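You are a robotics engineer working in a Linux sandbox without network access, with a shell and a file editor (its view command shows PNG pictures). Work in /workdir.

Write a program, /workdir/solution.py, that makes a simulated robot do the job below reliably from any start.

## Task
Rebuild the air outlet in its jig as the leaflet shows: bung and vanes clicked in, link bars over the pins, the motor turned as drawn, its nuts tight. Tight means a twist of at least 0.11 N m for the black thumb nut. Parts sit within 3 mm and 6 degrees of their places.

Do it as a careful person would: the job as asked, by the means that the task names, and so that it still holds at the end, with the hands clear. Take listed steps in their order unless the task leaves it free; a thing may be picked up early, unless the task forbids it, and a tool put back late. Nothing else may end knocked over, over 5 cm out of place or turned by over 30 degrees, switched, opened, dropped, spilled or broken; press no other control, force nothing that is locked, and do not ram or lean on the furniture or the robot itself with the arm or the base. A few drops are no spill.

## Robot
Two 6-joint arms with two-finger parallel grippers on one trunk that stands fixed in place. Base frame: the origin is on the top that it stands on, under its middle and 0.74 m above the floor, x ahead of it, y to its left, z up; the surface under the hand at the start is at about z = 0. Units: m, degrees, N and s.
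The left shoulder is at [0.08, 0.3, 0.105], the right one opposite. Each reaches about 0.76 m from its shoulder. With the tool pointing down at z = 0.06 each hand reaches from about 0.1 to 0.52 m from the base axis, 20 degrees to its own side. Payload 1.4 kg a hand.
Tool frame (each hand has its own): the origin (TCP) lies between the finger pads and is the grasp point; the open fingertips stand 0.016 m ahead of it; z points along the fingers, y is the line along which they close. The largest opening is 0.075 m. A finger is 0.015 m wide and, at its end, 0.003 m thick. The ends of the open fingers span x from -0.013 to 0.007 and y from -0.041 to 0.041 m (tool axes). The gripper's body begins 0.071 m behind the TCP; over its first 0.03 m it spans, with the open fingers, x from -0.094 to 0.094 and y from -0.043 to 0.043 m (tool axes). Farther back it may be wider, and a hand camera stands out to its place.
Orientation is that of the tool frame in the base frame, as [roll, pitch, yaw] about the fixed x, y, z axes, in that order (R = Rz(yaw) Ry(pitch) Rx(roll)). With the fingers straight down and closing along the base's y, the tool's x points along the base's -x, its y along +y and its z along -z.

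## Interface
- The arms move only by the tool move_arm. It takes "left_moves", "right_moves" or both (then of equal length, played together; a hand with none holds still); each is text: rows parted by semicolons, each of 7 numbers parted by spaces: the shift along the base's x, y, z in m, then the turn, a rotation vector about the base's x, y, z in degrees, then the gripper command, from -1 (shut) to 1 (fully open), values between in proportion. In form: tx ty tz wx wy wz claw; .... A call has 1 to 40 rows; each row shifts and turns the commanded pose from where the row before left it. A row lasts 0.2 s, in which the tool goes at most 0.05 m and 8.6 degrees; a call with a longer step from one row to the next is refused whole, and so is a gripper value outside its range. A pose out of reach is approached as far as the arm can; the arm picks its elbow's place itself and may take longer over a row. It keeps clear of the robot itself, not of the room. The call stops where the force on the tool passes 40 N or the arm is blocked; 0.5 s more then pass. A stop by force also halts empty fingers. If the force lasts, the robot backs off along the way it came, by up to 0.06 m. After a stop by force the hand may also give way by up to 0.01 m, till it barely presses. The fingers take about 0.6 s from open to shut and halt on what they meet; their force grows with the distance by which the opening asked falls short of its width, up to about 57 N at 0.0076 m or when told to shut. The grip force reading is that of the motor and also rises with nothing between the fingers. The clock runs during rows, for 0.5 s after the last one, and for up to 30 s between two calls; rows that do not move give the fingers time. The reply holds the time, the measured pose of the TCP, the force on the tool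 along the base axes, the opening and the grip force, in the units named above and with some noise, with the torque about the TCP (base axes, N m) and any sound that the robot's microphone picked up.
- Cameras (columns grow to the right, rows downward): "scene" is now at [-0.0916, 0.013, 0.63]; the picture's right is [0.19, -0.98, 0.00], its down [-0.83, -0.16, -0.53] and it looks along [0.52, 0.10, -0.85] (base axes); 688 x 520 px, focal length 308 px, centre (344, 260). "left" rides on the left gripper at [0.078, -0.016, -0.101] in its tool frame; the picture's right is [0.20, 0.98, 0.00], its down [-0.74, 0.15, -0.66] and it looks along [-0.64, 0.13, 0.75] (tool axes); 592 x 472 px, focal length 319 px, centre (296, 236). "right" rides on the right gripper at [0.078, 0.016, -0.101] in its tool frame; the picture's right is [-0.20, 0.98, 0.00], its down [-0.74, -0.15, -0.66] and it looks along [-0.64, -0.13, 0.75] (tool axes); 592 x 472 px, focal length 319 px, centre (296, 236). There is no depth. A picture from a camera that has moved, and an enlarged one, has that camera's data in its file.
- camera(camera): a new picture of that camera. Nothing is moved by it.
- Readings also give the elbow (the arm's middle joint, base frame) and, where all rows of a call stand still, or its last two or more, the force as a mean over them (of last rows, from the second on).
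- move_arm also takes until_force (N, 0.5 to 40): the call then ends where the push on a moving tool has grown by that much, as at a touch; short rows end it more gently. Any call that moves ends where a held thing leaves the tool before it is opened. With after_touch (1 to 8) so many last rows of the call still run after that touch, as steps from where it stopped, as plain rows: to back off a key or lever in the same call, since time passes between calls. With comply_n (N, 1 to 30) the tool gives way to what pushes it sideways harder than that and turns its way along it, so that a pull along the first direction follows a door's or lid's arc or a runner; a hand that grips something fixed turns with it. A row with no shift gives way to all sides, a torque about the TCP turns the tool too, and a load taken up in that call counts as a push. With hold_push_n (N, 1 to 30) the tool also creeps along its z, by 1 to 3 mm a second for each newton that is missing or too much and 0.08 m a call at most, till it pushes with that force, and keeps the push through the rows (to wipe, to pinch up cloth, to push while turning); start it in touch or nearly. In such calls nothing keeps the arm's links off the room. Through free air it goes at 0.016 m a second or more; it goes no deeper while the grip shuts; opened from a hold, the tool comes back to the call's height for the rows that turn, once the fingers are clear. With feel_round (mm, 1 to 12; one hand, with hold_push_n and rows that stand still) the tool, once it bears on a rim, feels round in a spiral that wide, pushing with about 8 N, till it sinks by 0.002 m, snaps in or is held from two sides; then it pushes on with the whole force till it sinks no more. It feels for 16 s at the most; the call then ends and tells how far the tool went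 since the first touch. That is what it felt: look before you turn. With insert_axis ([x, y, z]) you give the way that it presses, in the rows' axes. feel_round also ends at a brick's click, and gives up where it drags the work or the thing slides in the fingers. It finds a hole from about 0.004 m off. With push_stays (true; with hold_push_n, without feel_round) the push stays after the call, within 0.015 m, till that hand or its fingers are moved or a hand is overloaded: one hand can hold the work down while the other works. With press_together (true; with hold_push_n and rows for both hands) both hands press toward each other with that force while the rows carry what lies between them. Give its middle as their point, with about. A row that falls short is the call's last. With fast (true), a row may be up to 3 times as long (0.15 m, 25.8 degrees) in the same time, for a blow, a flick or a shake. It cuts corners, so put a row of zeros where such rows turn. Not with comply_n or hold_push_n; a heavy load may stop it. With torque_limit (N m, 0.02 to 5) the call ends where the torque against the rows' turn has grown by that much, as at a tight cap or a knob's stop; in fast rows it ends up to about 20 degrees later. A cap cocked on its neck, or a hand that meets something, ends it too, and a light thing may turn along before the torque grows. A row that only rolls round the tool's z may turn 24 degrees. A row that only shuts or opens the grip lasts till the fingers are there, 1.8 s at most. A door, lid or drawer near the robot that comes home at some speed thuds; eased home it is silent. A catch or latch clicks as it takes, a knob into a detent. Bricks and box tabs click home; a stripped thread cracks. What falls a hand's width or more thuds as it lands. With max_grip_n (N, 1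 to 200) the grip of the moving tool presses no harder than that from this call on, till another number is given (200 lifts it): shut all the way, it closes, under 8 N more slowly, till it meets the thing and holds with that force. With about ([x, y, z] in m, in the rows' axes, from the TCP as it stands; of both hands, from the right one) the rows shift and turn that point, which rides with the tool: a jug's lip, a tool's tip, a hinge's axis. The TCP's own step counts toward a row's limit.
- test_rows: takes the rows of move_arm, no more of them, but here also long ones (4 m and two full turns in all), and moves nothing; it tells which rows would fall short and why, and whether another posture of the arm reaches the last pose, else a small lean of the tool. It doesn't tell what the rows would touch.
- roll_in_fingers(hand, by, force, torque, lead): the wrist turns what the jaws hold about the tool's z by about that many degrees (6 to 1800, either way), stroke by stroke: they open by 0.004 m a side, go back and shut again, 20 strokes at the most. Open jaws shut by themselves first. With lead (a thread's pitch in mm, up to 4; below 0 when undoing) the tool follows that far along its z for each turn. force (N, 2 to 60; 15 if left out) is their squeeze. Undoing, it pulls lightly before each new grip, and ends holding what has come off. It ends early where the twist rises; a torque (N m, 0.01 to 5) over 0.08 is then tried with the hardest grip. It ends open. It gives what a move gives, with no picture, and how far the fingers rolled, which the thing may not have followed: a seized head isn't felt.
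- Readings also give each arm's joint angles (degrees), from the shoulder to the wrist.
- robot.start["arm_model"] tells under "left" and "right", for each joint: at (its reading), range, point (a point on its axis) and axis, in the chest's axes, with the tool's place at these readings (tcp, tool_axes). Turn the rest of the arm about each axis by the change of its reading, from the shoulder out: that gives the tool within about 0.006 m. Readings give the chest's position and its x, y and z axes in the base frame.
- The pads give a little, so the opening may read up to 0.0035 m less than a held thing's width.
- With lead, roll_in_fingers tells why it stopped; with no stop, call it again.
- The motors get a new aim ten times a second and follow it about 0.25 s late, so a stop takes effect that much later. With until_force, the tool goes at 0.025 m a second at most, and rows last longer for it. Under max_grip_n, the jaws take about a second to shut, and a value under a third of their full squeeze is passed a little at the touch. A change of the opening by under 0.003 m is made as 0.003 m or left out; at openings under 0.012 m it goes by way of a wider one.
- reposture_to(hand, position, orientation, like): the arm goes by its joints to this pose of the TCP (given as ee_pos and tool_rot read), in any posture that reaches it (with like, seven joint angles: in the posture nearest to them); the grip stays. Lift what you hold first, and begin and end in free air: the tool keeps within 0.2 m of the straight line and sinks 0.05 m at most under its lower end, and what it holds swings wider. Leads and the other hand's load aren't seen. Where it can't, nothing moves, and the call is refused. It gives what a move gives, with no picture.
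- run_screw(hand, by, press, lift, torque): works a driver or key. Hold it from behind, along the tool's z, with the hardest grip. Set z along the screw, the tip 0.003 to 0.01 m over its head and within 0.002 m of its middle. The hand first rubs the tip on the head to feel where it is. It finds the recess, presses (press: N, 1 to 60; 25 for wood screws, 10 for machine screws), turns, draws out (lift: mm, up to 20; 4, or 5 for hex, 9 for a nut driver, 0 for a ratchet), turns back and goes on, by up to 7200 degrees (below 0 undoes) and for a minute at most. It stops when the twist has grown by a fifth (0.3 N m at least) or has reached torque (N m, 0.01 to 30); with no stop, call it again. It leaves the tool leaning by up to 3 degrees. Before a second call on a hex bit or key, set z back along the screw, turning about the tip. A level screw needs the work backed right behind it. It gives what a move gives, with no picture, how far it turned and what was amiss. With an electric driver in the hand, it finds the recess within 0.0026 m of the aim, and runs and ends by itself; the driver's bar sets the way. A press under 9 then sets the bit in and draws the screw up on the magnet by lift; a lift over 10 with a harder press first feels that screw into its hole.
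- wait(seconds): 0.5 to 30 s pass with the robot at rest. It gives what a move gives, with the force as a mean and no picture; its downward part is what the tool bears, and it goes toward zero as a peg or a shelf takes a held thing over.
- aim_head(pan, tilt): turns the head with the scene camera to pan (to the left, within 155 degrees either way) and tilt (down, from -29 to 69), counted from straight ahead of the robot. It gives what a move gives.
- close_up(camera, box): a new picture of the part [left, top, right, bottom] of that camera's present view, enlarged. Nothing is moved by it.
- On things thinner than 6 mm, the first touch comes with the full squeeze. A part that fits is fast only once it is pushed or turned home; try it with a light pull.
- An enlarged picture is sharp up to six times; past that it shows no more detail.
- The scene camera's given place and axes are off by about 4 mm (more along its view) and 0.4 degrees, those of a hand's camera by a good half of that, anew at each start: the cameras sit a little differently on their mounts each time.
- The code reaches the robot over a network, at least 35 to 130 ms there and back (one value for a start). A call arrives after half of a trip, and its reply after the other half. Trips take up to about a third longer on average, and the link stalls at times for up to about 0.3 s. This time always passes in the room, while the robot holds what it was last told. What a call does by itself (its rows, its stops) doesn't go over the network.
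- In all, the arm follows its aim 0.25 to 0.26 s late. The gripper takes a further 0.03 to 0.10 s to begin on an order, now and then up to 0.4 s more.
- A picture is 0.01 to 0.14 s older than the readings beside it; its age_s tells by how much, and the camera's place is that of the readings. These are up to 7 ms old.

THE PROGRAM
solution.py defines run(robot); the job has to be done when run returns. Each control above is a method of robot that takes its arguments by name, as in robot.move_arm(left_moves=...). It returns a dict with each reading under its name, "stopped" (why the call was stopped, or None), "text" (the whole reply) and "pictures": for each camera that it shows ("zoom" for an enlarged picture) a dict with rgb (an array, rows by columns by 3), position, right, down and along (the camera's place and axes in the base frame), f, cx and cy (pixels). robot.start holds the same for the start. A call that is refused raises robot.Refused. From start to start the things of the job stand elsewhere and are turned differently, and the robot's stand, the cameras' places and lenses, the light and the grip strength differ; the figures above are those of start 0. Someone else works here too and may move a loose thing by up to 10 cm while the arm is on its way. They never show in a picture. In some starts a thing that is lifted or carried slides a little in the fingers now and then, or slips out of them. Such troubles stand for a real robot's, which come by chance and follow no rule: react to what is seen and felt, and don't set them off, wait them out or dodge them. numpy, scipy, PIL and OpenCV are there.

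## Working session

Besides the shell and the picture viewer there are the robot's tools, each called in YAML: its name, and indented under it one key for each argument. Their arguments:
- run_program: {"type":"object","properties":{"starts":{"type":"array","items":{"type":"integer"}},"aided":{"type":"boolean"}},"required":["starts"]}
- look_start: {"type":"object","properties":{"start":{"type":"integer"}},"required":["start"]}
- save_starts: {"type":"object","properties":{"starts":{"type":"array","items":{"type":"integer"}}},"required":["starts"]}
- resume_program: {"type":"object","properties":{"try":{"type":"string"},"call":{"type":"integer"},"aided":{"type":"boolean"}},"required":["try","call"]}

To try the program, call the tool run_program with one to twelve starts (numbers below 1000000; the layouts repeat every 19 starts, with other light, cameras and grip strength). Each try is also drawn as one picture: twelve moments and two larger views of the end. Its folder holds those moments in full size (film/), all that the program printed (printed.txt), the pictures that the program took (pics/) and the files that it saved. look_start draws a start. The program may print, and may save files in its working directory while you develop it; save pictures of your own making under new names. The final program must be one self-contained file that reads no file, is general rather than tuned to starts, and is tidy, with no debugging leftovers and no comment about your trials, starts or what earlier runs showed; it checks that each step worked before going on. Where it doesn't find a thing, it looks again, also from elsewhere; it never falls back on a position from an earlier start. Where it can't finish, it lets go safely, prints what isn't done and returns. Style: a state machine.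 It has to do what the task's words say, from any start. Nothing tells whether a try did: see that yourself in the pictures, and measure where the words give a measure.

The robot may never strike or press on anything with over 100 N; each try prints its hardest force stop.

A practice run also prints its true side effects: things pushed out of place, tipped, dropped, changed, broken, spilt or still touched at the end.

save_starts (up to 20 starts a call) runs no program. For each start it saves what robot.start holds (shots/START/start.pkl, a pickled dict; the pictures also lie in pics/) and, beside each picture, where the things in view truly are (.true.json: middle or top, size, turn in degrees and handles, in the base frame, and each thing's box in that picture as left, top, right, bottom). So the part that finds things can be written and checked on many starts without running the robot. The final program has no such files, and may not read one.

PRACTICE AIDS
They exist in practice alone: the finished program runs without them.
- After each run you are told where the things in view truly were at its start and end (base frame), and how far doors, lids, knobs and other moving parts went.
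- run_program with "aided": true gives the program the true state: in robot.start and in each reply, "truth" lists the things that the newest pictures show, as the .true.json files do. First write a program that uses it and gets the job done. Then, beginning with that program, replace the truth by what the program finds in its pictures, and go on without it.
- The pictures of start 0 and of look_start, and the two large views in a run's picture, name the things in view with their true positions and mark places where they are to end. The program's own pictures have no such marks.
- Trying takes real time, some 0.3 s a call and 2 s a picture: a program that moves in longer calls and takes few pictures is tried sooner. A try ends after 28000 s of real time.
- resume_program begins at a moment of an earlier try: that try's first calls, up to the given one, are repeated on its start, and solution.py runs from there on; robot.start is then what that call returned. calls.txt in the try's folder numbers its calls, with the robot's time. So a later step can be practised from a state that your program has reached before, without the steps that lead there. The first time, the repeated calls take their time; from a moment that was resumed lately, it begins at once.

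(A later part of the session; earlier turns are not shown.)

```bash
cd /workdir; cat src/d_fit.py
```

```text
# ------------------------------------------------------------------ pictures, fitting

# The ranges of lightness, blueness and greenness (logarithms) that make up each colour.
TABLE_TINT = (0.0, 0.42, 0.03)
COLOURS = {
    "table": ((-1.2, 0.25, -0.1), (0.7, 0.75, 0.15)),
    "white": ((0.1, -0.3, -0.1), (3.0, 0.22, 0.12)),
    "metal": ((-1.3, -0.35, -0.1), (3.0, 0.3, 0.12)),
    "hollow": ((-5.0, -0.4, -0.2), (0.05, 0.6, 0.2)),
    "black": ((-5.0, -0.45, -0.2), (-0.7, 0.6, 0.2)),
    "wood": ((-2.2, -1.2, -0.07), (0.9, -0.35, 0.25)),
    "brass": ((-2.0, -3.0, 0.22), (1.2, -0.6, 1.5)),
    "red": ((-2.5, -3.0, -2.0), (1.0, -0.5, -0.22)),
    "teal": ((-1.6, 0.45, 0.25), (1.0, 2.0, 1.0)),
    "blue": ((-1.6, 0.75, -0.15), (0.8, 2.0, 0.2))}
UNSEEN = 0.35


class Picture:
    """A camera's picture.  Points are given in the camera's axes: right, down, along."""

    def __init__(self, data):
        self.rgb = np.asarray(data["rgb"])
        self.f = float(data["f"])
        self.centre = np.array([data["cx"], data["cy"]], float) - 0.5
        self.size = np.array(self.rgb.shape[1::-1])
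        self.pose = pose(data["position"], square(np.transpose([data[k] for k in ("right", "down", "along")])))
        self.smooth = cv2.GaussianBlur(self.rgb.astype(np.float32), (0, 0), 0.7)
        r, g, b = np.log(self.smooth + 4).transpose(2, 0, 1)
        self.tints = np.stack([(r + g + b) / 3, b - r, g - (r + b) / 2], 2)
        self.cover = Shape()
        self.covered, self.blind = np.zeros((2,) + self.rgb.shape[:2], np.uint8)
        self.maps = {}

    def cast(self):
        """How the table's tint in this picture differs from its usual one."""
        light, blue, green = tints = self.tints[::3, ::3].reshape(-1, 3).T
        table = (blue > 0.25) & (blue < 0.8) & (abs(green) < 0.15) & (light > 3.7)
        return np.median(tints[:, table], 1) - TABLE_TINT if table.sum() > 200 else np.array([4.4, 0, 0])

    def mask(self, shape, grow=0):
        """Leaves the colours of a known shape out of account."""
        for triangle in shape.triangles[(shape.triangles[..., 2] > 0.01).all(1)]:
            corners = np.clip(self.project(triangle), -9e3, 9e3).astype(np.int32)
            cv2.fillConvexPoly(self.covered, corners, 1)
            if grow:
                cv2.polylines(self.covered, [corners], True, 1, 1 + int(2 * grow * self.f / triangle[:, 2].max()))
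        self.maps = {key: image for key, image in self.maps.items() if key == "edges"}

    def hide(self, shape):
        """Notes something that stands in the view."""
        self.cover += shape.mute()
        self.mask(shape)

    def hide_balls(self, middles, radii):
        """Notes balls (base axes) that stand in front of all else."""
        for middle, r in zip(apply(inv(self.pose), middles), radii):
            if middle[2] > 1.3 * r:
                way = unit(middle)
                across = unit(np.cross(way, EY + 0.01))
                ring = middle + circle(r, n=12) @ np.array([across, np.cross(way, across)])
                cv2.fillConvexPoly(self.blind, np.clip(self.project(ring), -9e3, 9e3).astype(np.int32), 1)
        self.covered |= self.blind

    def colour(self, name, blur=0):
        """How well each pixel has a colour, from 0 to 1."""
        if (name, blur) not in self.maps:
            if blur:
                image = cv2.GaussianBlur(self.colour(name), (0, 0), blur)
            elif "|" in name:
                image = np.max([self.colour(part) for part in name.split("|")], 0)
            else:
                low, high = np.array(COLOURS[name], np.float32)
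                inside = np.minimum(self.tints - low, high - self.tints) / np.float32((0.25, 0.12, 0.08))
                image = np.where(self.covered, np.float32(UNSEEN), np.clip(inside + 0.5, 0, 1).prod(2))
            self.maps[name, blur] = image
        return self.maps[name, blur]

    def edges(self):
        """For eight directions across an edge, each pixel's distance from the nearest such edge."""
        if "edges" not in self.maps:
            light = self.smooth.mean(2, keepdims=True)
            image = cv2.GaussianBlur(light + 1.7 * (self.smooth - light), (0, 0), 0.8)
            gx, gy = (cv2.Sobel(image, -1, *way) / (6.4 + 0.16 * light) for way in ((1, 0), (0, 1)))
            xx, xy, yy = ((a * b).mean(2) for a, b in ((gx, gx), (gx, gy), (gy, gy)))
            angle = np.arctan2(2 * xy, xx - yy) / 2
            size = np.sqrt(np.hypot(2 * xy, xx - yy))
            size = 100 * np.minimum(size / max(0.35, 2.2 * np.median(size[::4, ::4])), 300)
            found = cv2.Canny((size * np.cos(angle)).astype(np.int16), (size * np.sin(angle)).astype(np.int16),
                              100, 200, L2gradient=True) > 0
            apart = [np.abs((angle * 8 / np.pi - k + 4) % 8 - 4) for k in range(8)]
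            self.maps["edges"] = np.array([cv2.distanceTransform(np.uint8(~found | (a > 1.1)), cv2.DIST_L2, 3)
                                           for a in apart])
        return self.maps["edges"]

    def project(self, points):
        return self.centre + self.f * points[..., :2] / np.maximum(points[..., 2:], 1e-3)

    def ray(self, pixels):
        xy = (np.asarray(pixels, float) - self.centre) / self.f
        return np.concatenate([xy, np.ones_like(xy[..., :1])], -1)

    def shows(self, pixels, margin=0):
        return np.all((pixels >= margin) & (pixels <= self.size - 1 - margin), -1)

    def sees(self, points, obstacles):
        """Which points are in the picture with nothing in front of them."""
        pixels = self.project(points)
        u, v = np.clip(pixels, 0, self.size - 1).astype(int).T
        return (self.shows(pixels) & (self.blind[v, u] == 0)
                & ~hidden(points, (self.cover + (obstacles or Shape())).triangles))

    def sample(self, pixels, image=None):
        grid = np.ascontiguousarray(pixels, np.float32).reshape(len(pixels), -1, 2)
        out = cv2.remap(self.smooth if image is None else image, grid, None, cv2.INTER_LINEAR,
                        borderMode=cv2.BORDER_REPLICATE)
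        return out.reshape(pixels.shape[:-1] + (-1,))


def hidden(points, triangles, slack=0.35 * MM):
    """Which points lie behind one of the triangles, all in camera axes."""
    a, b, c = triangles.transpose(1, 0, 2)
    normal = np.cross(b - a, c - a)
    depth = np.sum(normal * a, 1)
    front = depth < 0
    a, b, c, normal, depth = a[front], b[front], c[front], normal[front], depth[front]
    inside = points @ normal.T - depth < -slack * np.linalg.norm(normal, axis=1)
    for p, q in ((a, b), (b, c), (c, a)):
        inside &= points @ np.cross(p, q).T <= 0
    return inside.any(1)


class Outline:
    """Points along those edges of a shape that a picture should show."""

    def __init__(self, shape, placed, picture, obstacles=None, step=6.0, most=450):
        seen = shape.at(placed)
        facing = np.einsum("nkj,nj->nk", seen.normals, -unit(seen.ends.mean(1))) > 0
        sharp = np.sum(seen.normals[:, 0] * seen.normals[:, 1], 1) < 0.8
        rim = np.abs(shape.shade) == 2
        use = (facing[:, 0] != facing[:, 1]) | (facing.all(1) & sharp)
        edge = np.flatnonzero(np.where(rim, facing[:, 0], use))
        fine = 1.5 * np.median(np.abs(seen.ends[..., 2])) / picture.f
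        length = np.linalg.norm(np.diff(seen.ends[edge], axis=1)[:, 0], axis=1)
        count = np.clip(length / fine, 1, 400).astype(int)
        share = np.concatenate([(np.arange(n) + 0.5) / n for n in count] + [[]])
        piece = np.repeat(1.0 / count, count)
        edge = np.repeat(edge, count)
        along = seen.ends[edge, 1] - seen.ends[edge, 0]
        points = seen.ends[edge, 0] + share[:, None] * along
        pixels = picture.project(points)
        run = picture.project(points + along * piece[:, None]) - pixels
        length = np.linalg.norm(run, axis=1) * (picture.shows(pixels, 4) & (points[:, 2] > 0.02))
        step = max(step, length.sum() / (1.6 * most))
        keep = np.flatnonzero(np.diff(np.floor(np.cumsum(length) / step), prepend=0))
        keep = keep[picture.sees(points[keep], seen + (obstacles or Shape()))]
        self.edge, self.share, self.step = edge[keep], share[keep], step
        self.pixels = pixels[keep]
        self.points = apply(inv(placed), points[keep])
        self.across = unit(run[keep])[:, ::-1] * (1, -1)
        outward = seen.normals[self.edge].sum(1)
        outward = picture.project(points[keep] + 1e-4 * outward) - self.pixels
        is_rim = rim[self.edge]
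        side = np.where(is_rim, 1.0, np.sign(np.sum(outward * self.across, 1)) + 1e-9)
        self.across *= np.sign(side)[:, None]
        border = is_rim | (facing[self.edge, 0] != facing[self.edge, 1])
        self.shade = np.sign(shape.shade[self.edge]) * border
        self.border = border

    def search(self, picture, reach, choices=4):
        """Finds the steps in colour across the outline: their offsets and strengths."""
        s = np.arange(-reach - 2, reach + 3.0)
        along = self.across[:, ::-1] * (1, -1)
        line = self.pixels[:, None] + s[:, None] * self.across[:, None]
        colour = np.mean([picture.sample(line + k * along[:, None]) for k in (-2, -1, 0, 1, 2)], 0)
        slope = (colour[:, 2:] - colour[:, :-2]) / 2
        brighter = slope.mean(2)
        size = np.sqrt(brighter ** 2 + 3 * slope.var(2))
        a, b, c = size[:, :-2], size[:, 1:-1], size[:, 2:]
        peak = (b >= a) & (b > c)
        where = s[2:-2] + 0.5 * (a - c) / np.where(peak, a - 2 * b + c, -1)
        contrast = b / (0.8 + 0.02 * colour[:, 2:-2].mean(2))
        strength = peak * contrast ** 2 / (contrast ** 2 + 4) * (contrast > 0.7)
        wrong = self.shade[:, None] * brighter[:, 1:-1] > 0.5 * b
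        strength = strength * np.where(wrong, 0.1, 1.0) * (1 + 0.1 * np.log1p(contrast))
        best = np.argsort(-strength, 1)[:, :choices]
        return np.take_along_axis(where, best, 1), np.take_along_axis(strength, best, 1)


class Fit:
    """Where a shape is in camera axes, how sure that is, and how much of it was seen."""

    def __init__(self, placed, covariance, support, count):
        self.pose, self.covariance, self.support, self.count = placed, covariance, support, count


def fit_shape(shape, pictures, guess, doubt, obstacles=None, reach=(8, 4, 3), prior=None):
    """Moves a shape from a guessed pose till its edges lie on those of the pictures.

    The pictures share one camera position.  doubt is the covariance, along and about the
    shape's own axes, of its distance from the prior pose (the guess, if none is given).
    """
    prior = guess if prior is None else prior
    stiff = np.linalg.inv(doubt)
    placed, info, support, count = guess, stiff, 0.0, 0
    for span in reach:
        rows, offsets, strengths, borders = [], [], [], []
        for picture in pictures:
            o = Outline(shape, placed, picture, obstacles)
            if len(o.edge) < 6:
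                continue
            p = apply(placed, o.points)
            pull = np.c_[o.across, -np.sum(o.across * p[:, :2], 1) / p[:, 2]] * picture.f / p[:, 2:]
            pull = pull @ placed[:3, :3]
            rows.append(np.c_[pull, np.cross(o.points, pull)])
            where, strength = o.search(picture, span)
            offsets.append(where)
            strengths.append(strength)
            borders.append(o.border)
        if not rows:
            return Fit(placed, np.linalg.inv(stiff), 0.0, 0)
        rows, offsets, strengths, borders = map(np.concatenate, (rows, offsets, strengths, borders))
        away, move = as_six(inv(prior) @ placed), np.zeros(6)
        for width in np.geomspace(0.6 * span, max(0.7, 0.15 * span), 10):
            miss = offsets - (rows @ move)[:, None]
            weight = strengths * np.exp(-0.5 * (miss / width) ** 2)
            weight /= weight.sum(1, keepdims=True) + 0.25
            total = weight.sum(1) / (2 + width ** 2)
            info = rows.T @ (rows * total[:, None]) + stiff
            aim = (weight * offsets).sum(1) / (2 + width ** 2)
            move = np.linalg.solve(info, rows.T @ aim - stiff @ away)
        placed = placed @ offset(move)
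        met = ((np.abs(offsets - (rows @ move)[:, None]) < 1.3) & (strengths > 0.25)).any(1)
        support, count = met[borders].sum() / max(borders.sum(), 1), int(met.sum())
    return Fit(placed, np.linalg.inv(info), support, count)


def colour_scores(model, picture, poses, blur=0):
    """How well a model's colours match the picture at each of many poses."""
    total = 0
    for name, weight, (points, normals) in model.patches:
        seen = points @ poses[:, :3, :3].swapaxes(1, 2) + poses[:, None, :3, 3]
        facing = np.clip(-3 * np.sum(normals @ poses[:, :3, :3].swapaxes(1, 2) * unit(seen), 2), 0, 1)
        pixels = picture.project(seen)
        match = np.where(picture.shows(pixels), picture.sample(pixels, picture.colour(name, blur))[..., 0], UNSEEN)
        total = total + weight * (np.sum(match * facing, 1) + UNSEEN / 4) / (facing.sum(1) + 1 / 4)
    return total / sum(patch[1] for patch in model.patches)


def edge_scores(outline, picture, poses, blur):
    """How near an outline lies to the picture's edges at each of many poses."""
    pixels = picture.project(outline.points @ poses[:, :3, :3].swapaxes(1, 2) + poses[:, None, :3, 3])
    u, v = np.clip(pixels + 0.5, 0, picture.size - 1).astype(int).transpose(2, 0, 1)
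    way = np.round(np.arctan2(*outline.across.T[::-1]) * 8 / np.pi).astype(int) % 8
    near = 1 / (1 + np.square(picture.edges()[way, v, u] / blur))
    return np.where(picture.shows(pixels), near, UNSEEN).sum(1) / (len(way) + 1)


def search(model, picture, guess, doubt, obstacles=None, tries=1000, wanted=4):
    """Random search round a guess for a few different poses whose edges and colours match."""
    random = np.random.default_rng(0)
    root = np.linalg.cholesky(doubt)
    outline = Outline(model.shape, guess, picture, obstacles, 3, 110)
    if len(outline.points) < 6:
        return guess[None]

    def moved(draws):
        moves = draws @ root.T
        poses = np.tile(np.eye(4), (len(draws), 1, 1))
        poses[:, :3, 3], poses[:, :3, :3] = moves[:, :3], Rotation.from_rotvec(moves[:, 3:]).as_matrix()
        return guess @ poses

    slides = np.array([picture.project(apply(t, outline.points)) - outline.pixels for t in moved(0.01 * np.eye(6))])
    slides = 100 * slides.reshape(6, -1) / np.sqrt(len(outline.points))
    strengths, ways = np.linalg.eigh(slides @ slides.T)
    strengths = np.sqrt(np.abs(strengths)) + 1e-6
    parents, width = np.zeros((1, 6)), 1.3 * strengths.max()
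    while True:
        draws = random.standard_normal((tries, 6)) * np.minimum(width / strengths, 1.3 if len(parents) == 1 else 0.5)
        draws = parents[np.arange(tries) % len(parents)] + draws @ ways.T
        draws[:len(parents)] = parents
        poses = moved(draws)
        scores = (edge_scores(outline, picture, poses, 1 + 0.2 * width) - 0.004 * np.sum(draws ** 2, 1)
                  + 0.5 * colour_scores(model, picture, poses, 2 ** round(np.log2(0.5 + 0.2 * width)) // 1))
        order, best = np.argsort(-scores), []
        while len(order) and len(best) < (wanted if width < 1.5 else 14):
            best.append(order[0])
            order = order[np.linalg.norm((draws[order] - draws[order[0]]) @ slides, axis=1) > 2 + 0.5 * width]
        if width < 1.5:
            return poses[best][scores[best] > scores.max() - 0.15]
        parents, width = draws[best], 0.45 * width


def locate(model, picture, guess, doubt, obstacles=None, tries=1000):
    """The best fit of a model near a guess."""
    fits = [fit_shape(model.shape, [picture], start, doubt, obstacles, (5, 3), guess)
            for start in search(model, picture, guess, doubt, obstacles, tries)]
    for fit in fits:
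        fit.colour = colour_scores(model, picture, fit.pose[None])[0]
        away = as_six(inv(guess) @ fit.pose)
        fit.merit = fit.support + 0.5 * fit.colour - 0.003 * away @ np.linalg.solve(doubt, away)
    return max(fits, key=lambda fit: fit.merit)


def scan(model, picture, rest, allowed, tries=3000, wanted=4):
    """Poses (base axes) at which a model's colours match, anywhere in a picture.

    rest is the model's pose but for its place on the table and its turn about the vertical.
    """
    random = np.random.default_rng(0)
    name, _, (anchors, _) = model.patches[0]
    anchors = apply(rest, anchors)
    size = np.ptp(apply(rest, model.shape.ends.reshape(-1, 3))[:, :2], axis=0).max()
    origin, to_camera = picture.pose[:3, 3], inv(picture.pose)

    def hits(pixels, z):
        rays = picture.ray(pixels) @ picture.pose[:3, :3].T
        return origin + rays * ((z - origin[2]) / np.minimum(rays[:, 2], -1e-3))[:, None]

    key = picture.colour(name)[::2, ::2] * (picture.covered[::2, ::2] == 0)
    v, u = np.nonzero(key > 0.4)
    points = hits(2 * np.c_[u, v], anchors[:, 2].mean())
    keep = allowed(points)
    if keep.sum() < 4:
        return []
    u, v, depth = u[keep], v[keep], apply(to_camera, points[keep])[:, 2]
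    scale = picture.f / np.median(depth)
    crowd = cv2.blur(key, (int(size * scale * 1.2) + 1,) * 2)
    weight = (1.001 - crowd[v, u]) ** 4 * cv2.blur(key, (3, 3))[v, u] ** 2 * depth ** 2
    k = random.choice(len(u), tries, p=weight / weight.sum())
    yaw, anchor = random.uniform(-np.pi, np.pi, tries), random.choice(anchors, tries)
    place = (hits(2 * np.c_[u[k], v[k]], anchor[:, 2]) @ (1, 1j, 0)) - anchor @ (1, 1j, 0) * np.exp(1j * yaw)
    for width in size * np.array([0.12, 0.05, 0.02, 0.01]):
        poses = flat_pose(place.real, place.imag, 0, yaw) @ rest
        scores = colour_scores(model, picture, to_camera @ poses, 2 ** round(np.log2(0.5 + 0.15 * width * scale)) // 1)
        order, best = np.argsort(-scores * allowed(poses[:, :3, 3])), []
        while len(order) and len(best) < 6 * wanted:
            best.append(order[0])
            order = order[(abs(place[order] - place[order[0]]) > 0.35 * size)
                          | (abs(wrap(yaw[order] - yaw[order[0]])) > 50 * DEG)]
        noise = random.standard_normal((3, tries // 3)) * width * (np.arange(tries // 3) >= len(best))
        place, yaw = (np.resize(x[best], tries // 3) for x in (place, yaw))
        place, yaw = place + noise[0] + 1j * noise[1], yaw + 3 * noise[2] / size
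    return [(scores[k], poses[k]) for k in best]
```

```bash
cd /workdir; for s in 11 16; do echo == $s; ls runs/022_start$s | grep -v '^n[0-9]*.jpg' | head; awk '/WORLD/{f=1} f' runs/022_start$s/log.txt | head -42 | cut -c1-210; done
```

```text
== 11
calls.txt
dump.pkl
film
film.png
leaf.png
log.txt
pics
printed.txt
solution.py
  54 WORLD frame (array([265.1, -51.8,  19.5]), 0)
  54 WORLD leaflet (array([570.5, -22.3, 130.1]), -2)
  54 WORLD vane board (array([377.4,  34. ,  38. ]), 6)
  54 WORLD vane board (array([ 401.1, -267.7,   38. ]), 6)
  54 WORLD link board (array([254.9, 341.3,   8.5]), 16)
  54 WORLD motor board (array([ 290.1, -428.1,    9.9]), 0)
  54 WORLD link bar (array([278.8, 348.3,  21. ]), -164)
  54 WORLD link bar (array([231. , 334.4,  21. ]), 16)
  54 WORLD motor (array([ 303.9, -339.2,   16.4]), 48)
  54 WORLD bung (array([ 400.2, -468. ,   13. ]), 83)
  54 WORLD nut (array([  86.4, -436.6,    9. ]), 179)
  54 WORLD nut (array([ 422.7, -558.9,    9. ]), 146)
  55 drain bung choose t92 real179 right F[ 2.9 -0.6  1.8] gap 75.1
  55 drain bung plan t92 real179 right F[ 2.9 -0.6  1.8] gap 75.1
  55   move right final cost 2.2 to [252.  151.2  10.4] lean 15>15
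  55 drain bung pick t92 real179 right F[ 2.9 -0.6  1.8] gap 75.1
  58    fit bung OK sup 0.99 n195 col 0.99 sh 1.00 at [ 402.5 -470.4   13. ] yaw -24 up 1.00 moved [ 3.2 -1.5 -0.  -0.9 -0.8 -2.3] n035
  58 drain bung plan t102 real186 right F[-0.4  0.   1.5] gap 34.2
  58   move right final cost 2.2 to [252.  151.2  10.4] lean 15>15
  58 drain bung pick t102 real187 right F[-0.4  0.   1.5] gap 34.2
  61    fit bung OK sup 0.98 n200 col 0.99 sh 1.00 at [ 402.1 -470.6   13.5] yaw -28 up 1.00 moved [-0.1 -0.5  0.5 -0.8 -0.8 -2.3] n036
  61 drain bung plan t106 real191 right F[-3.2  1.7 -0.3] gap 34.2
  61   move right final cost 2.2 to [252.  151.2  10.4] lean 15>15
  61 drain bung pick t106 real191 right F[-3.2  1.7 -0.3] gap 34.2
  64    fit bung OK sup 0.97 n202 col 0.99 sh 1.00 at [ 402.4 -470.5   13.4] yaw -27 up 1.00 moved [ 0.4  0.  -0.1 -0.8 -0.9 -0.3] n037
  64 drain bung plan t109 real196 right F[ 4.2 -2.2  0.4] gap 34.2
  64   move right final cost 2.2 to [252.  151.2  10.4] lean 15>15
  64 drain bung pick t109 real196 right F[ 4.2 -2.2  0.4] gap 34.2
  67    fit bung OK sup 0.98 n202 col 0.99 sh 1.00 at [ 402.3 -470.    13.3] yaw -25 up 1.00 moved [-0.1  0.2 -0.1 -0.8 -0.8 -0. ] n038
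  67 drain bung plan t112 real200 right F[2.7 0.  0.6] gap 34.2
  67   move right final cost 2.2 to [252.  151.2  10.4] lean 15>15
  67 drain bung pick t112 real201 right F[2.7 0.  0.6] gap 34.2
  70    fit bung OK sup 0.98 n199 col 0.99 sh 1.00 at [ 402.7 -470.1   13.2] yaw -23 up 1.00 moved [ 0.6 -0.  -0.1 -0.7 -0.8 -1.3] n039
  70 drain bung plan t116 real205 right F[0.1 0.6 1. ] gap 34.2
  70   move right final cost 2.2 to [252.  151.2  10.4] lean 15>15
  70 drain bung pick t116 real206 right F[0.1 0.6 1. ] gap 34.2
  73    fit bung OK sup 0.98 n191 col 0.99 sh 1.00 at [ 402.3 -470.1   13.1] yaw -22 up 1.00 moved [-0.2 -0.3 -0.1 -0.7 -0.7 -2.5] n040
  73 drain bung plan t119 real210 right F[ 1.  -1.2  0.5] gap 34.2
  73   move right final cost 2.2 to [252.  151.2  10.4] lean 15>15
  73 drain bung pick t119 real210 right F[ 1.  -1.2  0.5] gap 34.2
  76    fit bung OK sup 0.98 n194 col 0.99 sh 1.00 at [ 402.2 -470.2   12.9] yaw -19 up 1.00 moved [ 0.1 -0.3 -0.2 -0.8 -0.7  1. ] n041
  76 drain bung plan t123 real215 right F[ 1.3 -0.2  0.1] gap 34.2
== 16
calls.txt
dump.pkl
film
film.png
leaf.png
log.txt
pics
printed.txt
solution.py
  65 WORLD frame (array([266.8,   5.3,  19.5]), 0)
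  65 WORLD leaflet (array([563.2,  83.6, 130.1]), 9)
  65 WORLD vane board (array([372.3, 199.5,  38. ]), 3)
  65 WORLD vane board (array([ 382.9, -181.5,   38. ]), 6)
  65 WORLD link board (array([297.8, 411.3,   8.5]), -169)
  65 WORLD motor board (array([ 207.6, -337.2,    9.9]), -28)
  65 WORLD link bar (array([276.7, 364.7,  43.2]), 179)
  65 WORLD link bar (array([322.3, 416.3,  21. ]), -168)
  65 WORLD motor (array([ 533.4, -193.9,   11. ]), 148)
  65 WORLD bung (array([ 194.6, -345.6,   21. ]), -121)
  65 WORLD nut (array([ 343.9, -330.5,    9. ]), 160)
  65 WORLD nut (array([ 444.2, -465.3,    9. ]), 159)
  66 drain bung choose t107 real187 left F[-3.9 -1.2 -1.6] gap 74.9
  66 drain bung plan t107 real187 left F[-3.9 -1.2 -1.6] gap 74.9
  66   move right final cost 3.2 to [253.5 208.3  10.4] lean 30>30
  66 drain bung pick t107 real187 left F[-3.9 -1.2 -1.6] gap 74.9
  70    fit bung OK sup 0.90 n121 col 0.97 sh 1.00 at [ 193.7 -347.    21.3] yaw -75 up 1.00 moved [ 1.3 -1.4  0.3 -0.8 -0.7  1.2] n044
  70 drain bung plan t122 real200 right F[ 1.8 -0.3  0.9] gap 33.5
  70   move right final cost 3.2 to [253.5 208.3  10.4] lean 30>30
  70 drain bung pick t122 real200 right F[ 1.8 -0.3  0.9] gap 33.5
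  73    fit bung OK sup 0.88 n123 col 0.97 sh 0.97 at [ 192.6 -348.    20.7] yaw -81 up 1.00 moved [ 1.  -1.6 -0.6 -1.1 -0.9 -3.5] n045
  73 drain bung plan t126 real204 right F[-0.2  0.6 -1.4] gap 33.5
  73   move right final cost 3.3 to [253.5 208.3  10.4] lean 30>30
  73 drain bung pick t126 real205 right F[-0.2  0.6 -1.4] gap 33.5
  76    fit bung OK sup 0.88 n126 col 0.97 sh 1.00 at [ 191.9 -347.9   21.1] yaw -83 up 1.00 moved [-0.  -0.8  0.4 -0.8 -0.8  3. ] n046
  76 drain bung plan t129 real209 right F[-1.7 -0.7 -1.8] gap 33.5
  76   move right final cost 3.2 to [253.5 208.3  10.4] lean 30>30
  76 drain bung pick t129 real210 right F[-1.7 -0.7 -1.8] gap 33.5
  80    fit bung OK sup 0.94 n161 col 0.96 sh 1.00 at [ 195.2 -345.    21.1] yaw 39 up 1.00 moved [ 4.4  0.5  0.   0.4 -0.5  3.2] n047
  80 drain bung plan t141 real221 right F[ 3.  -0.6  1.1] gap 33.5
  80   move right final cost 3.2 to [253.5 208.3  10.4] lean 30>30
  80 drain bung pick t141 real222 right F[ 3.  -0.6  1.1] gap 33.5
  83    fit bung OK sup 0.97 n162 col 0.95 sh 1.00 at [ 195.5 -344.9   21. ] yaw 45 up 1.00 moved [ 0.3 -0.  -0.1  0.3 -0.4  9.1] n048
  83 drain bung plan t144 real225 right F[ 0.  -2.9  1.9] gap 33.5
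  83   move right final cost 3.2 to [253.5 208.3  10.4] lean 30>30
  83 drain bung pick t144 real225 right F[ 0.  -2.9  1.9] gap 33.5
  86    fit bung OK sup 0.94 n138 col 0.97 sh 1.00 at [ 193.4 -346.8   21.1] yaw -73 up 1.00 moved [ 1.4 -2.7  0.1 -0.8 -0.8  0.4] n049
  86 drain bung plan t155 real236 right F[ 1.4 -1.7  1.9] gap 33.5
  86   move right final cost 3.2 to [253.5 208.3  10.4] lean 30>30
  86 drain bung pick t155 real236 right F[ 1.4 -1.7  1.9] gap 33.5
  89    fit bung OK sup 0.90 n126 col 0.97 sh 0.91 at [ 192.5 -347.7   20.3] yaw -75 up 1.00 moved [ 0.8 -1.4 -0.7 -1.1 -0.7  1.9] n050
  89 drain bung plan t158 real242 right F[-1.5  1.1 -1.1] gap 33.5
```

```bash
cd /workdir; for s in 11 16; do cd runs/022_start$s; ls n*.jpg | sort -V | tail -n +70 | xargs rm -f; ls pics | sort -V | tail -n +100 | sed 's#^#pics/#' | xargs rm -f; head -400 log.txt > l2 && mv l2 log.txt; head -200 calls.txt > l2 && mv l2 calls.txt; cd ../..; done; du -sh runs/022_*; awk '/WORLD/{f=1} f' runs/022_start13/log.txt | head -90 | cut -c1-200
```

```text
36M	runs/022_start11
50M	runs/022_start13
143M	runs/022_start15
30M	runs/022_start16
112M	runs/022_start6
  67 WORLD frame (array([327.4, -92.2,  19.5]), 0)
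  67 WORLD leaflet (array([638.6,   2.3, 130.1]), 4)
  67 WORLD vane board (array([ 460.8, -188.1,   38. ]), 16)
  67 WORLD vane board (array([456.6, 127.9,  38. ]), -9)
  67 WORLD link board (array([328.5, 284.7,   8.5]), -1)
  67 WORLD motor board (array([ 354.1, -466.5,    9.9]), 0)
  67 WORLD link bar (array([304.2, 285.7,  21. ]), 179)
  67 WORLD link bar (array([353.5, 283.8,  21. ]), 179)
  67 WORLD motor (array([ 570.9, -479. ,   11. ]), -130)
  67 WORLD bung (array([ 344.4, -459.1,   21. ]), -11)
  67 WORLD nut (array([ 247.6, -364.2,    9. ]), 64)
  67 WORLD nut (array([ 256.5, -472.8,    9. ]), -52)
  68 drain bung choose t115 real222 right F[0.9 4.3 2.5] gap 75.0
  68 drain bung plan t115 real222 right F[0.9 4.3 2.5] gap 75.0
  68   move right final cost 1.0 to [312.9 110.7  10.4] lean 15>15
  68 drain bung pick t115 real222 right F[0.9 4.3 2.5] gap 75.0
  71    fit bung OK sup 0.92 n168 col 0.99 sh 1.00 at [ 346.3 -459.6   21.4] yaw -14 up 1.00 moved [ 2.1 -0.2  0.4 -0.6 -1.  -3.3] n055
  71 drain bung plan t129 real232 right F[-0.6  0.7 -0.1] gap 33.6
  71   move right final cost 1.0 to [312.9 110.7  10.4] lean 15>15
  71 drain bung pick t129 real232 right F[-0.6  0.7 -0.1] gap 33.6
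  74    fit bung OK sup 0.92 n195 col 0.99 sh 1.00 at [ 346.3 -460.6   22.5] yaw -45 up 1.00 moved [ 1.1 -0.7  1.1 -0.1 -1.4 -1.5] n056
  75       steer [ 0.1 -1.7  0.6] F[-0.8 -0.9  1.9] gap 33.6
  76    fit bung OK sup 0.99 n254 col 0.99 sh 1.00 at [ 345.2 -460.5   22. ] yaw -48 up 1.00 moved [-0.5 -0.9 -0.5 -0.3 -1.4  0.1] n057
  77       steer [ 0.9 -0.3 -0. ] F[0.1 0.1 2. ] gap 33.6
  79       steer [ 2.  -0.8 -2. ] off [  34.8 -571.7   16.6] [   0.2    0.1 -120.2] F[ 0.2  0.2 -2.8] gap 14.6
  79 drain bung insert t142 real248 right off [  34.8 -571.7   16.6] [   0.2    0.1 -120.2] F[ 0.2  0.2 -2.8] gap 14.6
  82    frame True 1.00 n149 tcp moved [ 4.2 -1.   1.5] [-0.  -0.7  0.1] 
  82    held 0.81/0.87 0.82/0.87 0.81/0.87 shift [ 0.4  0.7 -0.5] [ 0.3 -1.4  0. ] n058
  83       steer [ 0.4 -0.1  1.6] off [ 0.4  0.  16.2] [ 0.3  0.1 -0. ] F[-2.4 -5.9 -1.9] gap 14.6
  84    frame True 0.97 n156 tcp moved [ 0.1 -0.8 -0.4] [-0.3 -0.4 -0.2] 
  84    held 0.85/0.86 0.86/0.86 shift [ 0.  0. -0.] [ 0.  -0.1 -0. ] n059
  85       steer [-0.3 -0.1 -0.9] off [-0.3 -0.3 22.7] [-0.2  0.  -0.1] F[-3.3 -5.4 -1.7] gap 14.6
  86       steer [-0.8 -1.2 -4. ] off [-0.8 -1.5 10.6] [-0.6  0.1  0.2] F[1.3 4.1 1. ] gap 14.6
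  87       steer [-0.4  0.3 -0.2] off [-0.4  0.2 23.4] [-0.2 -0.   0.1] F[-1.5 -3.3 -1.7] gap 14.6
  88       steer [-0.2  1.   0.9] off [-0.1  1.  15.5] [-0.  -0.1  0.1] F[2.5 4.4 1.3] gap 14.6
  89       steer [-0.4 -0.1  0.6] off [-0.5 -0.2 24.2] [-0.2  0.   0.1] F[-0.8 -2.2 -2.6] gap 14.6
  90       steer [-0.9 -0.5 -2.7] off [-0.9 -0.7 11.9] [-0.4  0.1  0.1] F[2.4 4.8 0.9] gap 14.6
  91       steer [-1.3 -1.2  7.5] off [-1.3 -1.1  7.5] [ 0.1 -0.1  0.1] F[1.5 4.1 8. ] gap 14.6
  91 drain bung press t168 real288 right off [-1.3 -1.1  7.5] [ 0.1 -0.1  0.1] F[1.5 4.1 8. ] gap 14.6
  92       press 5 off [-1.5 -1.6  6.3] [ 0.1 -0.1  0.1] F[ 0.8  2.  10.5] gap 14.6
  93       press 9 off [-2.3 -1.5  5.3] [0.3 0.1 0.1] F[ 0.5  1.2 14. ] gap 14.6
  94       press 13 off [-3.  -1.2  4.2] [0.5 0.2 0.1] F[ 0.2  1.6 17. ] gap 14.6
  95       press 17 off [-3.6 -1.4  3.2] [0.4 0.4 0. ] F[-0.5 -1.  19.9] gap 14.6
  96       press 21 off [-4.9 -2.1  1.5] [0.3 0.6 0.1] F[-1.  -0.9 23.3] gap 14.6
  97       press 25 off [-5.9 -2.5  0.6] [0.2 0.8 0.1] F[ 0.6  0.5 26.1] gap 14.6
  98       press 29 off [-7.4 -2.8 -4.1] [-0.2  1.3  0.2] F[-0.1 -0.1 28.7] gap 14.6
  99    !! None stopped in row 4 (right hand): the arm was blocked; the commanded pose is now the measured one
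  99   SETBACK Stopped('stopped in row 4 (right hand): the arm was blocked; the commanded pose is now the measured one')
  99 drain bung recover t179 real304 right off [-3.3  0.2  6.3] [ 0.8 -0.   0.2] F[1.3 0.6 5.6] gap 14.6
  99 drain bung choose t179 real304 right off [-3.3  0.2  6.3] [ 0.8 -0.   0.2] F[1.3 0.6 5.6] gap 14.6
  99 drain bung plan t179 real304 right off [-3.3  0.2  6.3] [ 0.8 -0.   0.2] F[1.3 0.6 5.6] gap 14.6
  99   move right final cost 0.8 to [312.9 110.7  10.4] lean 15>15
  99 drain bung insert t179 real304 right off [-3.3  0.2  6.3] [  0.8   0.1 -14.8] F[1.3 0.6 5.6] gap 14.6
 101    frame True 0.99 n144 tcp moved [ 2.2 -1.   0.7] [-0.1 -0.3 -0.1] 
 101    held 0.86/0.86 0.86/0.87 0.87/0.86 shift [ 0.  -0.1  0. ] [-0.1  0.1 -0. ] n060
 102       steer [-1.  -2.4 -4.1] off [-1.1 -3.  10.5] [-1.1  0.2  0.2] F[2.7 6.3 0.7] gap 14.6
 103    frame True 0.83 n125 tcp moved [ 0.6 -0.1 -0.6] [-0.1 -0.  -0.1] n061
 103    held 0.89/0.87 0.88/0.87 shift [ 0.  -0.1  0. ] [-0.   0.2  0. ] n062
 104       steer [-1.1 -1.3  1.4] off [-1.  -1.4 25. ] [-0.1 -0.1  0.2] F[ 0.8  0.1 -1.2] gap 14.6
 105       steer [-0.4  2.4  3.2] off [-0.3  2.6 17.8] [ 0.5 -0.1  0.3] F[0.2 0.1 1.8] gap 14.6
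 106       steer [-0.1  1.4  1. ] off [-0.1  1.6 24.6] [ 0.4 -0.   0.2] F[-1.6 -3.1 -1.2] gap 14.6
 107       steer [-0.7  0.   0.8] off [-0.8 -0.  15.4] [-0.1  0.1  0.2] F[1.3 1.1 1.5] gap 14.6
 108       steer [-1.5 -1.2  6.9] off [-1.6 -1.2  6.9] [0.  0.1 0.2] F[ 1.   3.2 10.5] gap 14.6
 108 drain bung press t193 real326 right off [-1.6 -1.2  6.9] [0.  0.1 0.2] F[ 1.   3.2 10.5] gap 14.6
 109       press 5 off [-2.2 -1.3  6.4] [0.4 0.  0.2] F[0.3 1.6 9.9] gap 14.6
 110       steer [-0.5 -0.2  3.8] off [-2.7 -1.5 22.2] [0.5 0.  0.2] F[-1.1 -3.2 -1.6] gap 14.6
 110   SETBACK Setback('it stands 6 mm over its seat')
 110 drain bung recover t196 real331 right off [-2.7 -1.5 26.4] [0.5 0.  0.2] F[-1.1 -3.2 -1.6] gap 14.6
 110 drain bung choose t196 real331 right off [-2.7 -1.5 26.4] [0.5 0.  0.2] F[-1.1 -3.2 -1.6] gap 14.6
 110 drain bung plan t196 real331 right off [-2.7 -1.5 26.4] [0.5 0.  0.2] F[-1.1 -3.2 -1.6] gap 14.6
 110   move right relay cost 2.8 to [140.  20.   0.] lean 15>15
 110 drain bung set_down t196 real342 right off [170.2  89.3  36.8] [ 0.5 -0.  15.6] F[-1.1 -3.2 -1.6] gap 14.6
 112    frame False 0.00 n0 tcp moved [0. 0. 0.] [0. 0. 0.] n063
 112    held 0.80/0.86 0.76/0.87 0.78/0.87 shift [-0.3 -0.1 -3.9] [ 0.  -0.3 -0. ] n064
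 113       steer [-4.8  3.7  8.6] off [-5.5  4.5  8.6] [1.5 1.4 0.4] F[0.  0.5 2.1] gap 14.6
 114       press 3 off [-5.6  4.   7.7] [1.4 1.4 0.4] F[-0.9  0.1  1.1] gap 14.6
 114 drain bung release t210 real361 right off [-5.6  4.   7.7] [1.4 1.4 0.4] F[-0.9  0.1  1.1] gap 14.6
 116    !! None stopped in row 7 (right hand): the arm was blocked; the commanded pose is now the measured one
 116   SETBACK Stopped('stopped in row 7 (right hand): the arm was blocked; the commanded pose is now the measured one')
 116 drain bung recover t214 real365 right F[ 0.  -0.3 -0.2] gap 34.4
 117       steer [1.4 0.3 0.4] F[-0.2  0.8 -2.5] gap 34.4
 117 drain bung choose t216 real366 right F[-0.2  0.8 -2.5] gap 34.4
 117 drain bung plan t216 real366 right F[-0.2  0.8 -2.5] gap 34.4
 117   move left final cost 0.2 to [312.9 110.7  10.4] lean 0>0
 117 drain bung pick t216 real367 right F[-0.2  0.8 -2.5] gap 34.4
 121    fit bung OK sup 0.98 n172 col 0.99 sh 1.00 at [126.9  25.3  14.7] yaw -126 up 1.00 moved [  2.1 -14.1   1.7  -0.3  -0.8  -6. ] n065
 121 drain bung plan t230 real380 left F[0.1 0.  2. ] gap 34.2
 121   move left final cost 0.2 to [312.9 110.7  10.4] lean 0>0
 121 drain bung pick t230 real380 left F[0.1 0.  2. ] gap 34.2
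 124    fit bung OK sup 0.96 n162 col 0.99 sh 1.00 at [127.9  27.   15.8] yaw -100 up 1.00 moved [-1.8  0.6  1.1 -0.5 -0.4 -0.8] n066
```

```bash
cd /workdir; grep -n "link bar\|link board" runs/022_start16/log.txt | head -20 | cut -c1-200; cat src/c_models.py
```

```text
2:   1   survey scene [   7.6 -152.1 1109.6] walls [ 740. -600.  620.] lost ['frame', 'leaflet', 'vane board', 'vane board', 'link board', 'motor board', 'link bar', 'link bar', 'motor', 'bung', 'nut'
7:   4    fit link board NO sup 0.98 n228 col 0.67 sh 0.42 at [303.3 412.7   0.9] yaw 11 up 1.00 moved [ 3.1  8.1 -7.6  1.  -0.   0.8] n005
8:   5    fit link board NO sup 0.83 n114 col 0.54 sh 0.26 at [ 202.1 -336.4    4.9] yaw 152 up 1.00 moved [ 2.  -1.2 -3.6 -0.3  0.5 -1.1] n006
9:   6    fit link board NO sup 0.40 n140 col 0.47 sh 0.61 at [318.6 333.    2.6] yaw 11 up 1.00 moved [ 8.7  5.2 -5.9 -0.1 -0.2  5.4] n007
13:  10    fit link bar NO sup 1.00 n86 col 0.50 sh 0.47 at [280.3 410.4   6.9] yaw 11 up 1.00 moved [-3.8  1.8  2.9  0.4  0.  -0.3] n011
14:  10    fit link bar OK sup 0.82 n75 col 0.69 sh 0.74 at [289.3 388.8  -6.6] yaw 179 up 0.79 moved [-0.3 30.6 -9.8 37.4  5.2  4.4] n012
15:  11    fit link bar NO sup 1.00 n103 col 0.53 sh 0.48 at [330.1 420.5   6.5] yaw -169 up 1.00 moved [ 2.   5.4  2.5 -0.3  0.1  5.8] n013
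16:  11    fit link bar NO sup 0.97 n96 col 0.65 sh 0.52 at [332.3 427.5   1.6] yaw 11 up 0.77 moved [  3.   -0.7  -1.5  32.8 -22.4   2. ] n014
18:  17   survey scene [   7.6 -152.1 1109.6] walls [ 740. -600.  620.] lost ['link board', 'motor board', 'link bar', 'bung', 'nut', 'nut']
19:  18    fit link board NO sup 0.93 n278 col 0.72 sh 0.47 at [303.4 412.6   1. ] yaw -169 up 1.00 moved [-1.7 -7.2 -7.5 -0.8  0.4  1.6] n016
20:  19    fit link board NO sup 0.67 n106 col 0.55 sh 0.32 at [ 201.6 -336.2    8.3] yaw -28 up 1.00 moved [-2.9 -1.3 -0.2  0.1 -0.8  3.6] n017
24:  23    fit link bar OK sup 1.00 n157 col 0.65 sh 0.74 at [329.4 420.    8.4] yaw 12 up 1.00 moved [-4.4 -1.7  4.4  1.2 -0.   0.4] n021
26:  25   survey left [130.9  41.  237.3] walls [ 740. -600.  620.] lost ['link board', 'motor board', 'bung', 'nut', 'nut']
28:  27   survey left [230.1 300.4 237.4] walls [ 740. -600.  620.] lost ['link board', 'motor board', 'bung', 'nut', 'nut']
29:  28    fit link board NO sup 0.15 n11 col 0.40 sh 0.08 at [ 269.5 -278.1    6.9] yaw 1 up 1.00 moved [-3.4 10.2 -1.6 -1.  -0.  -4.7] n022
33:  32   survey left [228.5 148.8 232.7] walls [ 740. -600.  620.] lost ['link board', 'motor board', 'bung', 'nut', 'nut']
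34:  33    fit link board NO sup 0.55 n64 col 0.41 sh 0.21 at [ 199.6 -300.2   11.1] yaw 63 up 1.00 moved [-2.6  5.8  2.6 -0.1 -0.5  0.5] n025
39:  38   survey left [ 87.5 254.5 273. ] walls [ 740. -600.  620.] lost ['link board', 'motor board', 'bung', 'nut', 'nut']
40:  39    fit link board NO sup 0.36 n196 col 0.58 sh 0.82 at [ 241.  -336.4    2.3] yaw -117 up 1.00 moved [-9.9 15.3 -6.2  0.4  0.3  1.5] n029
41:  40    fit link board NO sup 0.23 n131 col 0.46 sh 0.71 at [ 219.  -268.5   16.8] yaw 154 up 1.00 moved [11.  24.9  8.3 -0.6  1.3  2. ] n030

# ---------------------------------------------------------------- the parts (in mm)
# The frame's axes: origin on the table under its middle, x toward its back wall,
# y toward the drain hole, z up.

DECK = 21.0
SLOTS = (165, 127, 89, 51, -3, -41, -79, -117)
DRAIN = (-13.0, 203.0)
WELL = (0.0, -178.0)
STUDS = (27.0, -27.0)

FRAME_BODY = join([
    box(-43, 43, -225, 225, 5, DECK),
    loft([level(rectangle(32, 43, -140, 225), DECK), level(rectangle(40, 43, -140, 225), 39)]),
    box(-43, -40, -140, 225, DECK, 25),
    box(-40, 34, -140, -137, DECK, 33),
    box(-52.7, 52.7, -253, 253, 0, 5),
    box(-50.4, 50.4, 226.4, 232.4, 5, 14),
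    box(-50.4, 50.4, -232.4, -226.4, 5, 14)])
JIG_RIM = join([box(*x, -232, 232, 5, 14) for x in ((-51, -43), (43, 51))]
               + [box(-51, 51, *y, 5, 14) for y in ((-233, -225), (225, 233))])
SLOT_RIMS = [hole(rectangle(-8.5, 8.5, y - 2.5, y + 2.5), DECK) for y in SLOTS]
DRAIN_RIM = hole(circle(7.15, *DRAIN), DECK - 0.5)
WELL_RIM = hole(circle(17.75, *WELL, n=36), DECK - 0.5)
STUD_PINS = [lathe([(2, DECK), (2, 34), (1, 35.2)], x, WELL[1], n=12) for x in STUDS]
FRAME_LINES = join([
    FRAME_BODY.only(lambda x, y, z: (abs(y) > 224) & (abs(x) < 30) & (z > 3) & (abs(y) != 226.4)),
    FRAME_BODY.only(lambda x, y, z: (z > 38) & (x > 42.5)),
    box(-43, 43, -225, -142, 5, DECK).only(lambda x, y, z: (abs(x) > 42) & (z > 20))]).lines()
FRAME_FACES = FRAME_BODY.mute() + join(SLOT_RIMS + STUD_PINS) + DRAIN_RIM + WELL_RIM + FRAME_LINES
FRAME = Model(
    FRAME_FACES,
    ("white", 6, spots((-30, -15, 15, 26), np.linspace(-218, 218, 10), DECK)),
    ("white", 2, spots((0,), np.add.outer(SLOTS, (-10, 10)).ravel(), DECK)),
    ("hollow", 4, spots((-4, 4), SLOTS, DECK)),
    ("hollow", 1, spots((-8, 8), (WELL[1] - 8, WELL[1] + 8), DECK)),
    ("hollow", 0.7, spots(DRAIN[:1], DRAIN[1:], DECK)),
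    ("blue", 1, spots((-30, 0, 30), (-229.4, 229.4), 14)),
    ("table", 3, spots((-70,), np.linspace(-240, 240, 9), 0)),
    ("table|wood", 2, spots((95,), np.linspace(-240, 240, 9), 0)),
    ("table|wood", 3, spots((-30, 0, 30), (-272, 272), 0)))

# A vane's axes: origin under its collar, in the middle of the tongue; x toward its pin.
BLADE = prism(np.array([(22, 3), (24, 8), (24, 40), (6, 40), (2, 52), (-8, 56), (-22, 52), (-30, 40),
                        (-32, 30), (-26, 12), (-12, 3)], float), -1.6, 1.6).at(turn(EX, 90 * DEG))
PIN = 17.9
VANE_BODY = join([BLADE, prism(rounded(13.85, 5.9, 2.8), 0, 2.9), lathe([(3.4, 37), (3.4, 40)], PIN, n=12),
                  lathe([(1.8, 40), (1.8, 51), (0.3, 54)], PIN, n=12)])
TONGUE = loft([level(rectangle(-x, x, -y, y), z)
               for x, y, z in ((7.1, 1.1, -10.4), (8.25, 2.25, -8), (8.25, 2.25, 0))])
VANE = Model(VANE_BODY + TONGUE, ("black", 1, dots(VANE_BODY, 60)))

# A link bar lies along its y.  The motor's ears lie along its x, its plug on its -y side.
BAR_BODY = box(-6, 6, -65, 65, 0, 8)
BAR = Model(BAR_BODY + join(hole(rounded(2.7, 2.7, 2, 0, y), 8) for y in (-57, -19, 19, 57)),
            ("teal", 1, dots(BAR_BODY, 60)))

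EAR = 12.4
PLUG = box(-7.9, 7.9, -23.3, -15, 12.3, 21.4)
MOTOR = Model(
    join([lathe([(17.45, 0), (17.45, 21.4), (16.85, 22)], n=36), PLUG, hole(rectangle(-4.5, 4.5, -11.5, 11.5), 22, -1)]
         + [box(*sorted((16 * k, 33 * k)), -6.1, 6.1, 11, EAR) + hole(rounded(2.65, 2.65, 2, 27 * k), EAR)
            for k in (1, -1)]),
    ("blue", 2, spots((-5, 0, 5), (-21.5, -19), 21.4)),
    ("metal", 2, spots((-12, -7, 7, 12), (-10, 0, 10), 22)),
    ("metal", 1, spots((-31, -21, 21, 31), (-4, 4), EAR)),
    ("table|wood", 1, spots((-28, 28), (-20, 20), 6)))

# The bung and a nut stand on their origin, as they do when fitted.
BUNG_BODY = join([lathe([(5.6, 0), (6.9, 2.1), (6.9, 10.6)]), lathe([(11, 10.6), (11, 13.7)]),
                  lathe([(8, 13.7), (8, 25.3), (7.3, 26)])])
BUNG = Model(BUNG_BODY, ("red", 1, dots(BUNG_BODY, 60)))
SLEEVE, HEAD = lathe([(5.3, 0), (5.3, 12)]), lathe([(9, 12), (9, 23)])
NUT = Model(SLEEVE + HEAD + hole(circle(2.4, n=12), 23),
            ("brass", 1, dots(lathe([(5.3, 0), (5.3, 8)]), 30)), ("black", 1, dots(HEAD, 40)))

# The wooden boards that the parts come on, and the leaflet, which leans back.
HOLDERS = [shift(0, y * MM, 20 * MM) for y in (60, 20, -20, -60)]
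RACK_BODY = box(-30, 30, -85, 85, 0, 8) + join(box(-13.8, 13.8, -7.8, 7.8, -12, 0).mute().at(t) for t in HOLDERS)
RACK = Model(RACK_BODY, ("wood", 3, spots((-24, 0, 24), (-78, -40, 0, 40, 78), 8)), rim(30, 85))
RAIL_SEATS = [shift(x * MM, 0, 17 * MM) for x in (-25, 25)]
RAILS = Model(box(-50, 50, -75, 75, 0, 8) + join(box(-45, 45, y - 5, y + 5, 8, 17) for y in (-40, 40)),
              ("wood|teal", 3, spots((-44, 0, 44), (-68, -20, 20, 68), 8)), rim(50, 75),
              ("teal", 1, spots((-25, 25), (-50, 0, 50), 25)))
COLLAR = (29.1, -31.2)
TRAY = Model(join([box(-55.4, 55.4, -75, 75, 0, 8), lathe([(12.1, 8), (12.1, 19.7)], *COLLAR),
                   hole(circle(7.4, *COLLAR), 19.7)]
                  + [lathe([(1.6, 8), (1.6, 15)], -32, y, n=8).mute() for y in (0, -48)]),
             ("wood", 3, spots((-48, -16, 16, 48), (-68, -23, 23, 68), 8)), rim(55, 75))
LEAN = shift(z=3 * MM) @ turn(EY, -60 * DEG)
LEAFLET = Model(box(0, 297, -210, 210, -1, 0).at(LEAN) + box(60, 160, -210, 210, 0, 100).mute(),
                ("white", 3, tuple(p @ LEAN[:3, :3].T for p in
                                   spots((15, 90, 170, 240), np.linspace(-195, 195, 7), 2))),
                ("table", 2, spots((-18,), np.linspace(-200, 200, 9), 0)),
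                ("table", 1, spots((10, 30), (-235, 235), 0)))

# A finger from its root to its tip: z, the near and far x, and the inner and outer y.
FINGER = [(-42, 6.7, -55, 2.3, 19.3), (-25, 6.5, -40.1, 1.4, 12.35), (-11.6, 6.75, -26.9, 0.27, 6.65),
          (4, 6.3, -14.6, -0.15, 4.4), (14.5, 6.1, -4.75, -0.1, 2.5), (16, 2.5, -4.5, 0.5, 2)]


def fingers(gap):
    """The gripper as its own camera sees it, in tool axes."""
    half = gap / MM / 2
    shape = box(-94, 14, -50, 50, -120, -59).mute()
    for side in (1, -1):
        shape += loft([level(rectangle(far, near, *sorted((side * (half + a), side * (half + b)))), z)
                       for z, near, far, a, b in FINGER], -1).only(lambda x, y, z: z > -38)
        shape += hull([(x, side * (half + y), z) for z, near, far, outer in
                       ((-41, 7, -56, 20), (-52, 8, -94, 28), (-70, 8, -94, 28))
                       for x in (near, far) for y in (2, outer)])
    return shape



# Balls (x, y, z, radius) that cover the left arm's links when it stands upright, and its gripper.
LINK_BALLS = [
    [(0, 0, 35, 52), (20, 0, 105, 56)],
    [(20, 0, 165, 42), (20, 0, 220, 38), (20, 0, 275, 42), (20, 0, 325, 52), (20, 0, 369, 64)],
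    [(-45, 0, 400, 62), (-40, 0, 480, 40), (-40, 0, 545, 40), (-40, 0, 614, 48)],
    [(-75, 0, 650, 38), (-90, 0, 688, 42)],
    [(-40, 0, 688, 40), (-40, -35, 688, 38)]]
GRIPPER_BALLS = [(x, y, -80, 23) for x in (-75, -43, -10) for y in (-29, 0, 29)] + [
    (-44, 0, -108, 38), (5, 0, -112, 20), (40, -8, -112, 20), (84, -16, -108, 29)]
BASE_PLATE = box(-36, 36, -100, 100, 0, 8)
MAST_BALLS = np.array([(0, 0, 20, 55), (0, 0, 65, 48)] + [(-k * 13, 0, 75 + k * 38, 30) for k in range(1, 13)]) * MM


def finger_balls(gap):
    """Balls (m) that fill both fingers, in tool axes."""
    table = np.array(FINGER[:-1])
    table = np.r_[[(-56, 8, -94, 2, 28)], table]
    balls = []
    for z, n in ((14.7, 3), (9.5, 3), (4, 4), (-4, 4), (-12, 4), (-25, 4), (-39, 4), (-54, 4)):
        near, far, inner, outer = (np.interp(z, table[:, 0], column) for column in table.T[1:])
        r = (outer - inner) / 2
        balls += [(x, side * (gap / MM / 2 + inner + r), z, r)
                  for x in np.linspace(near - r, far + r, n) for side in (1, -1)]
    return np.array(balls) * MM


FINGER_BALLS = finger_balls(0)
```

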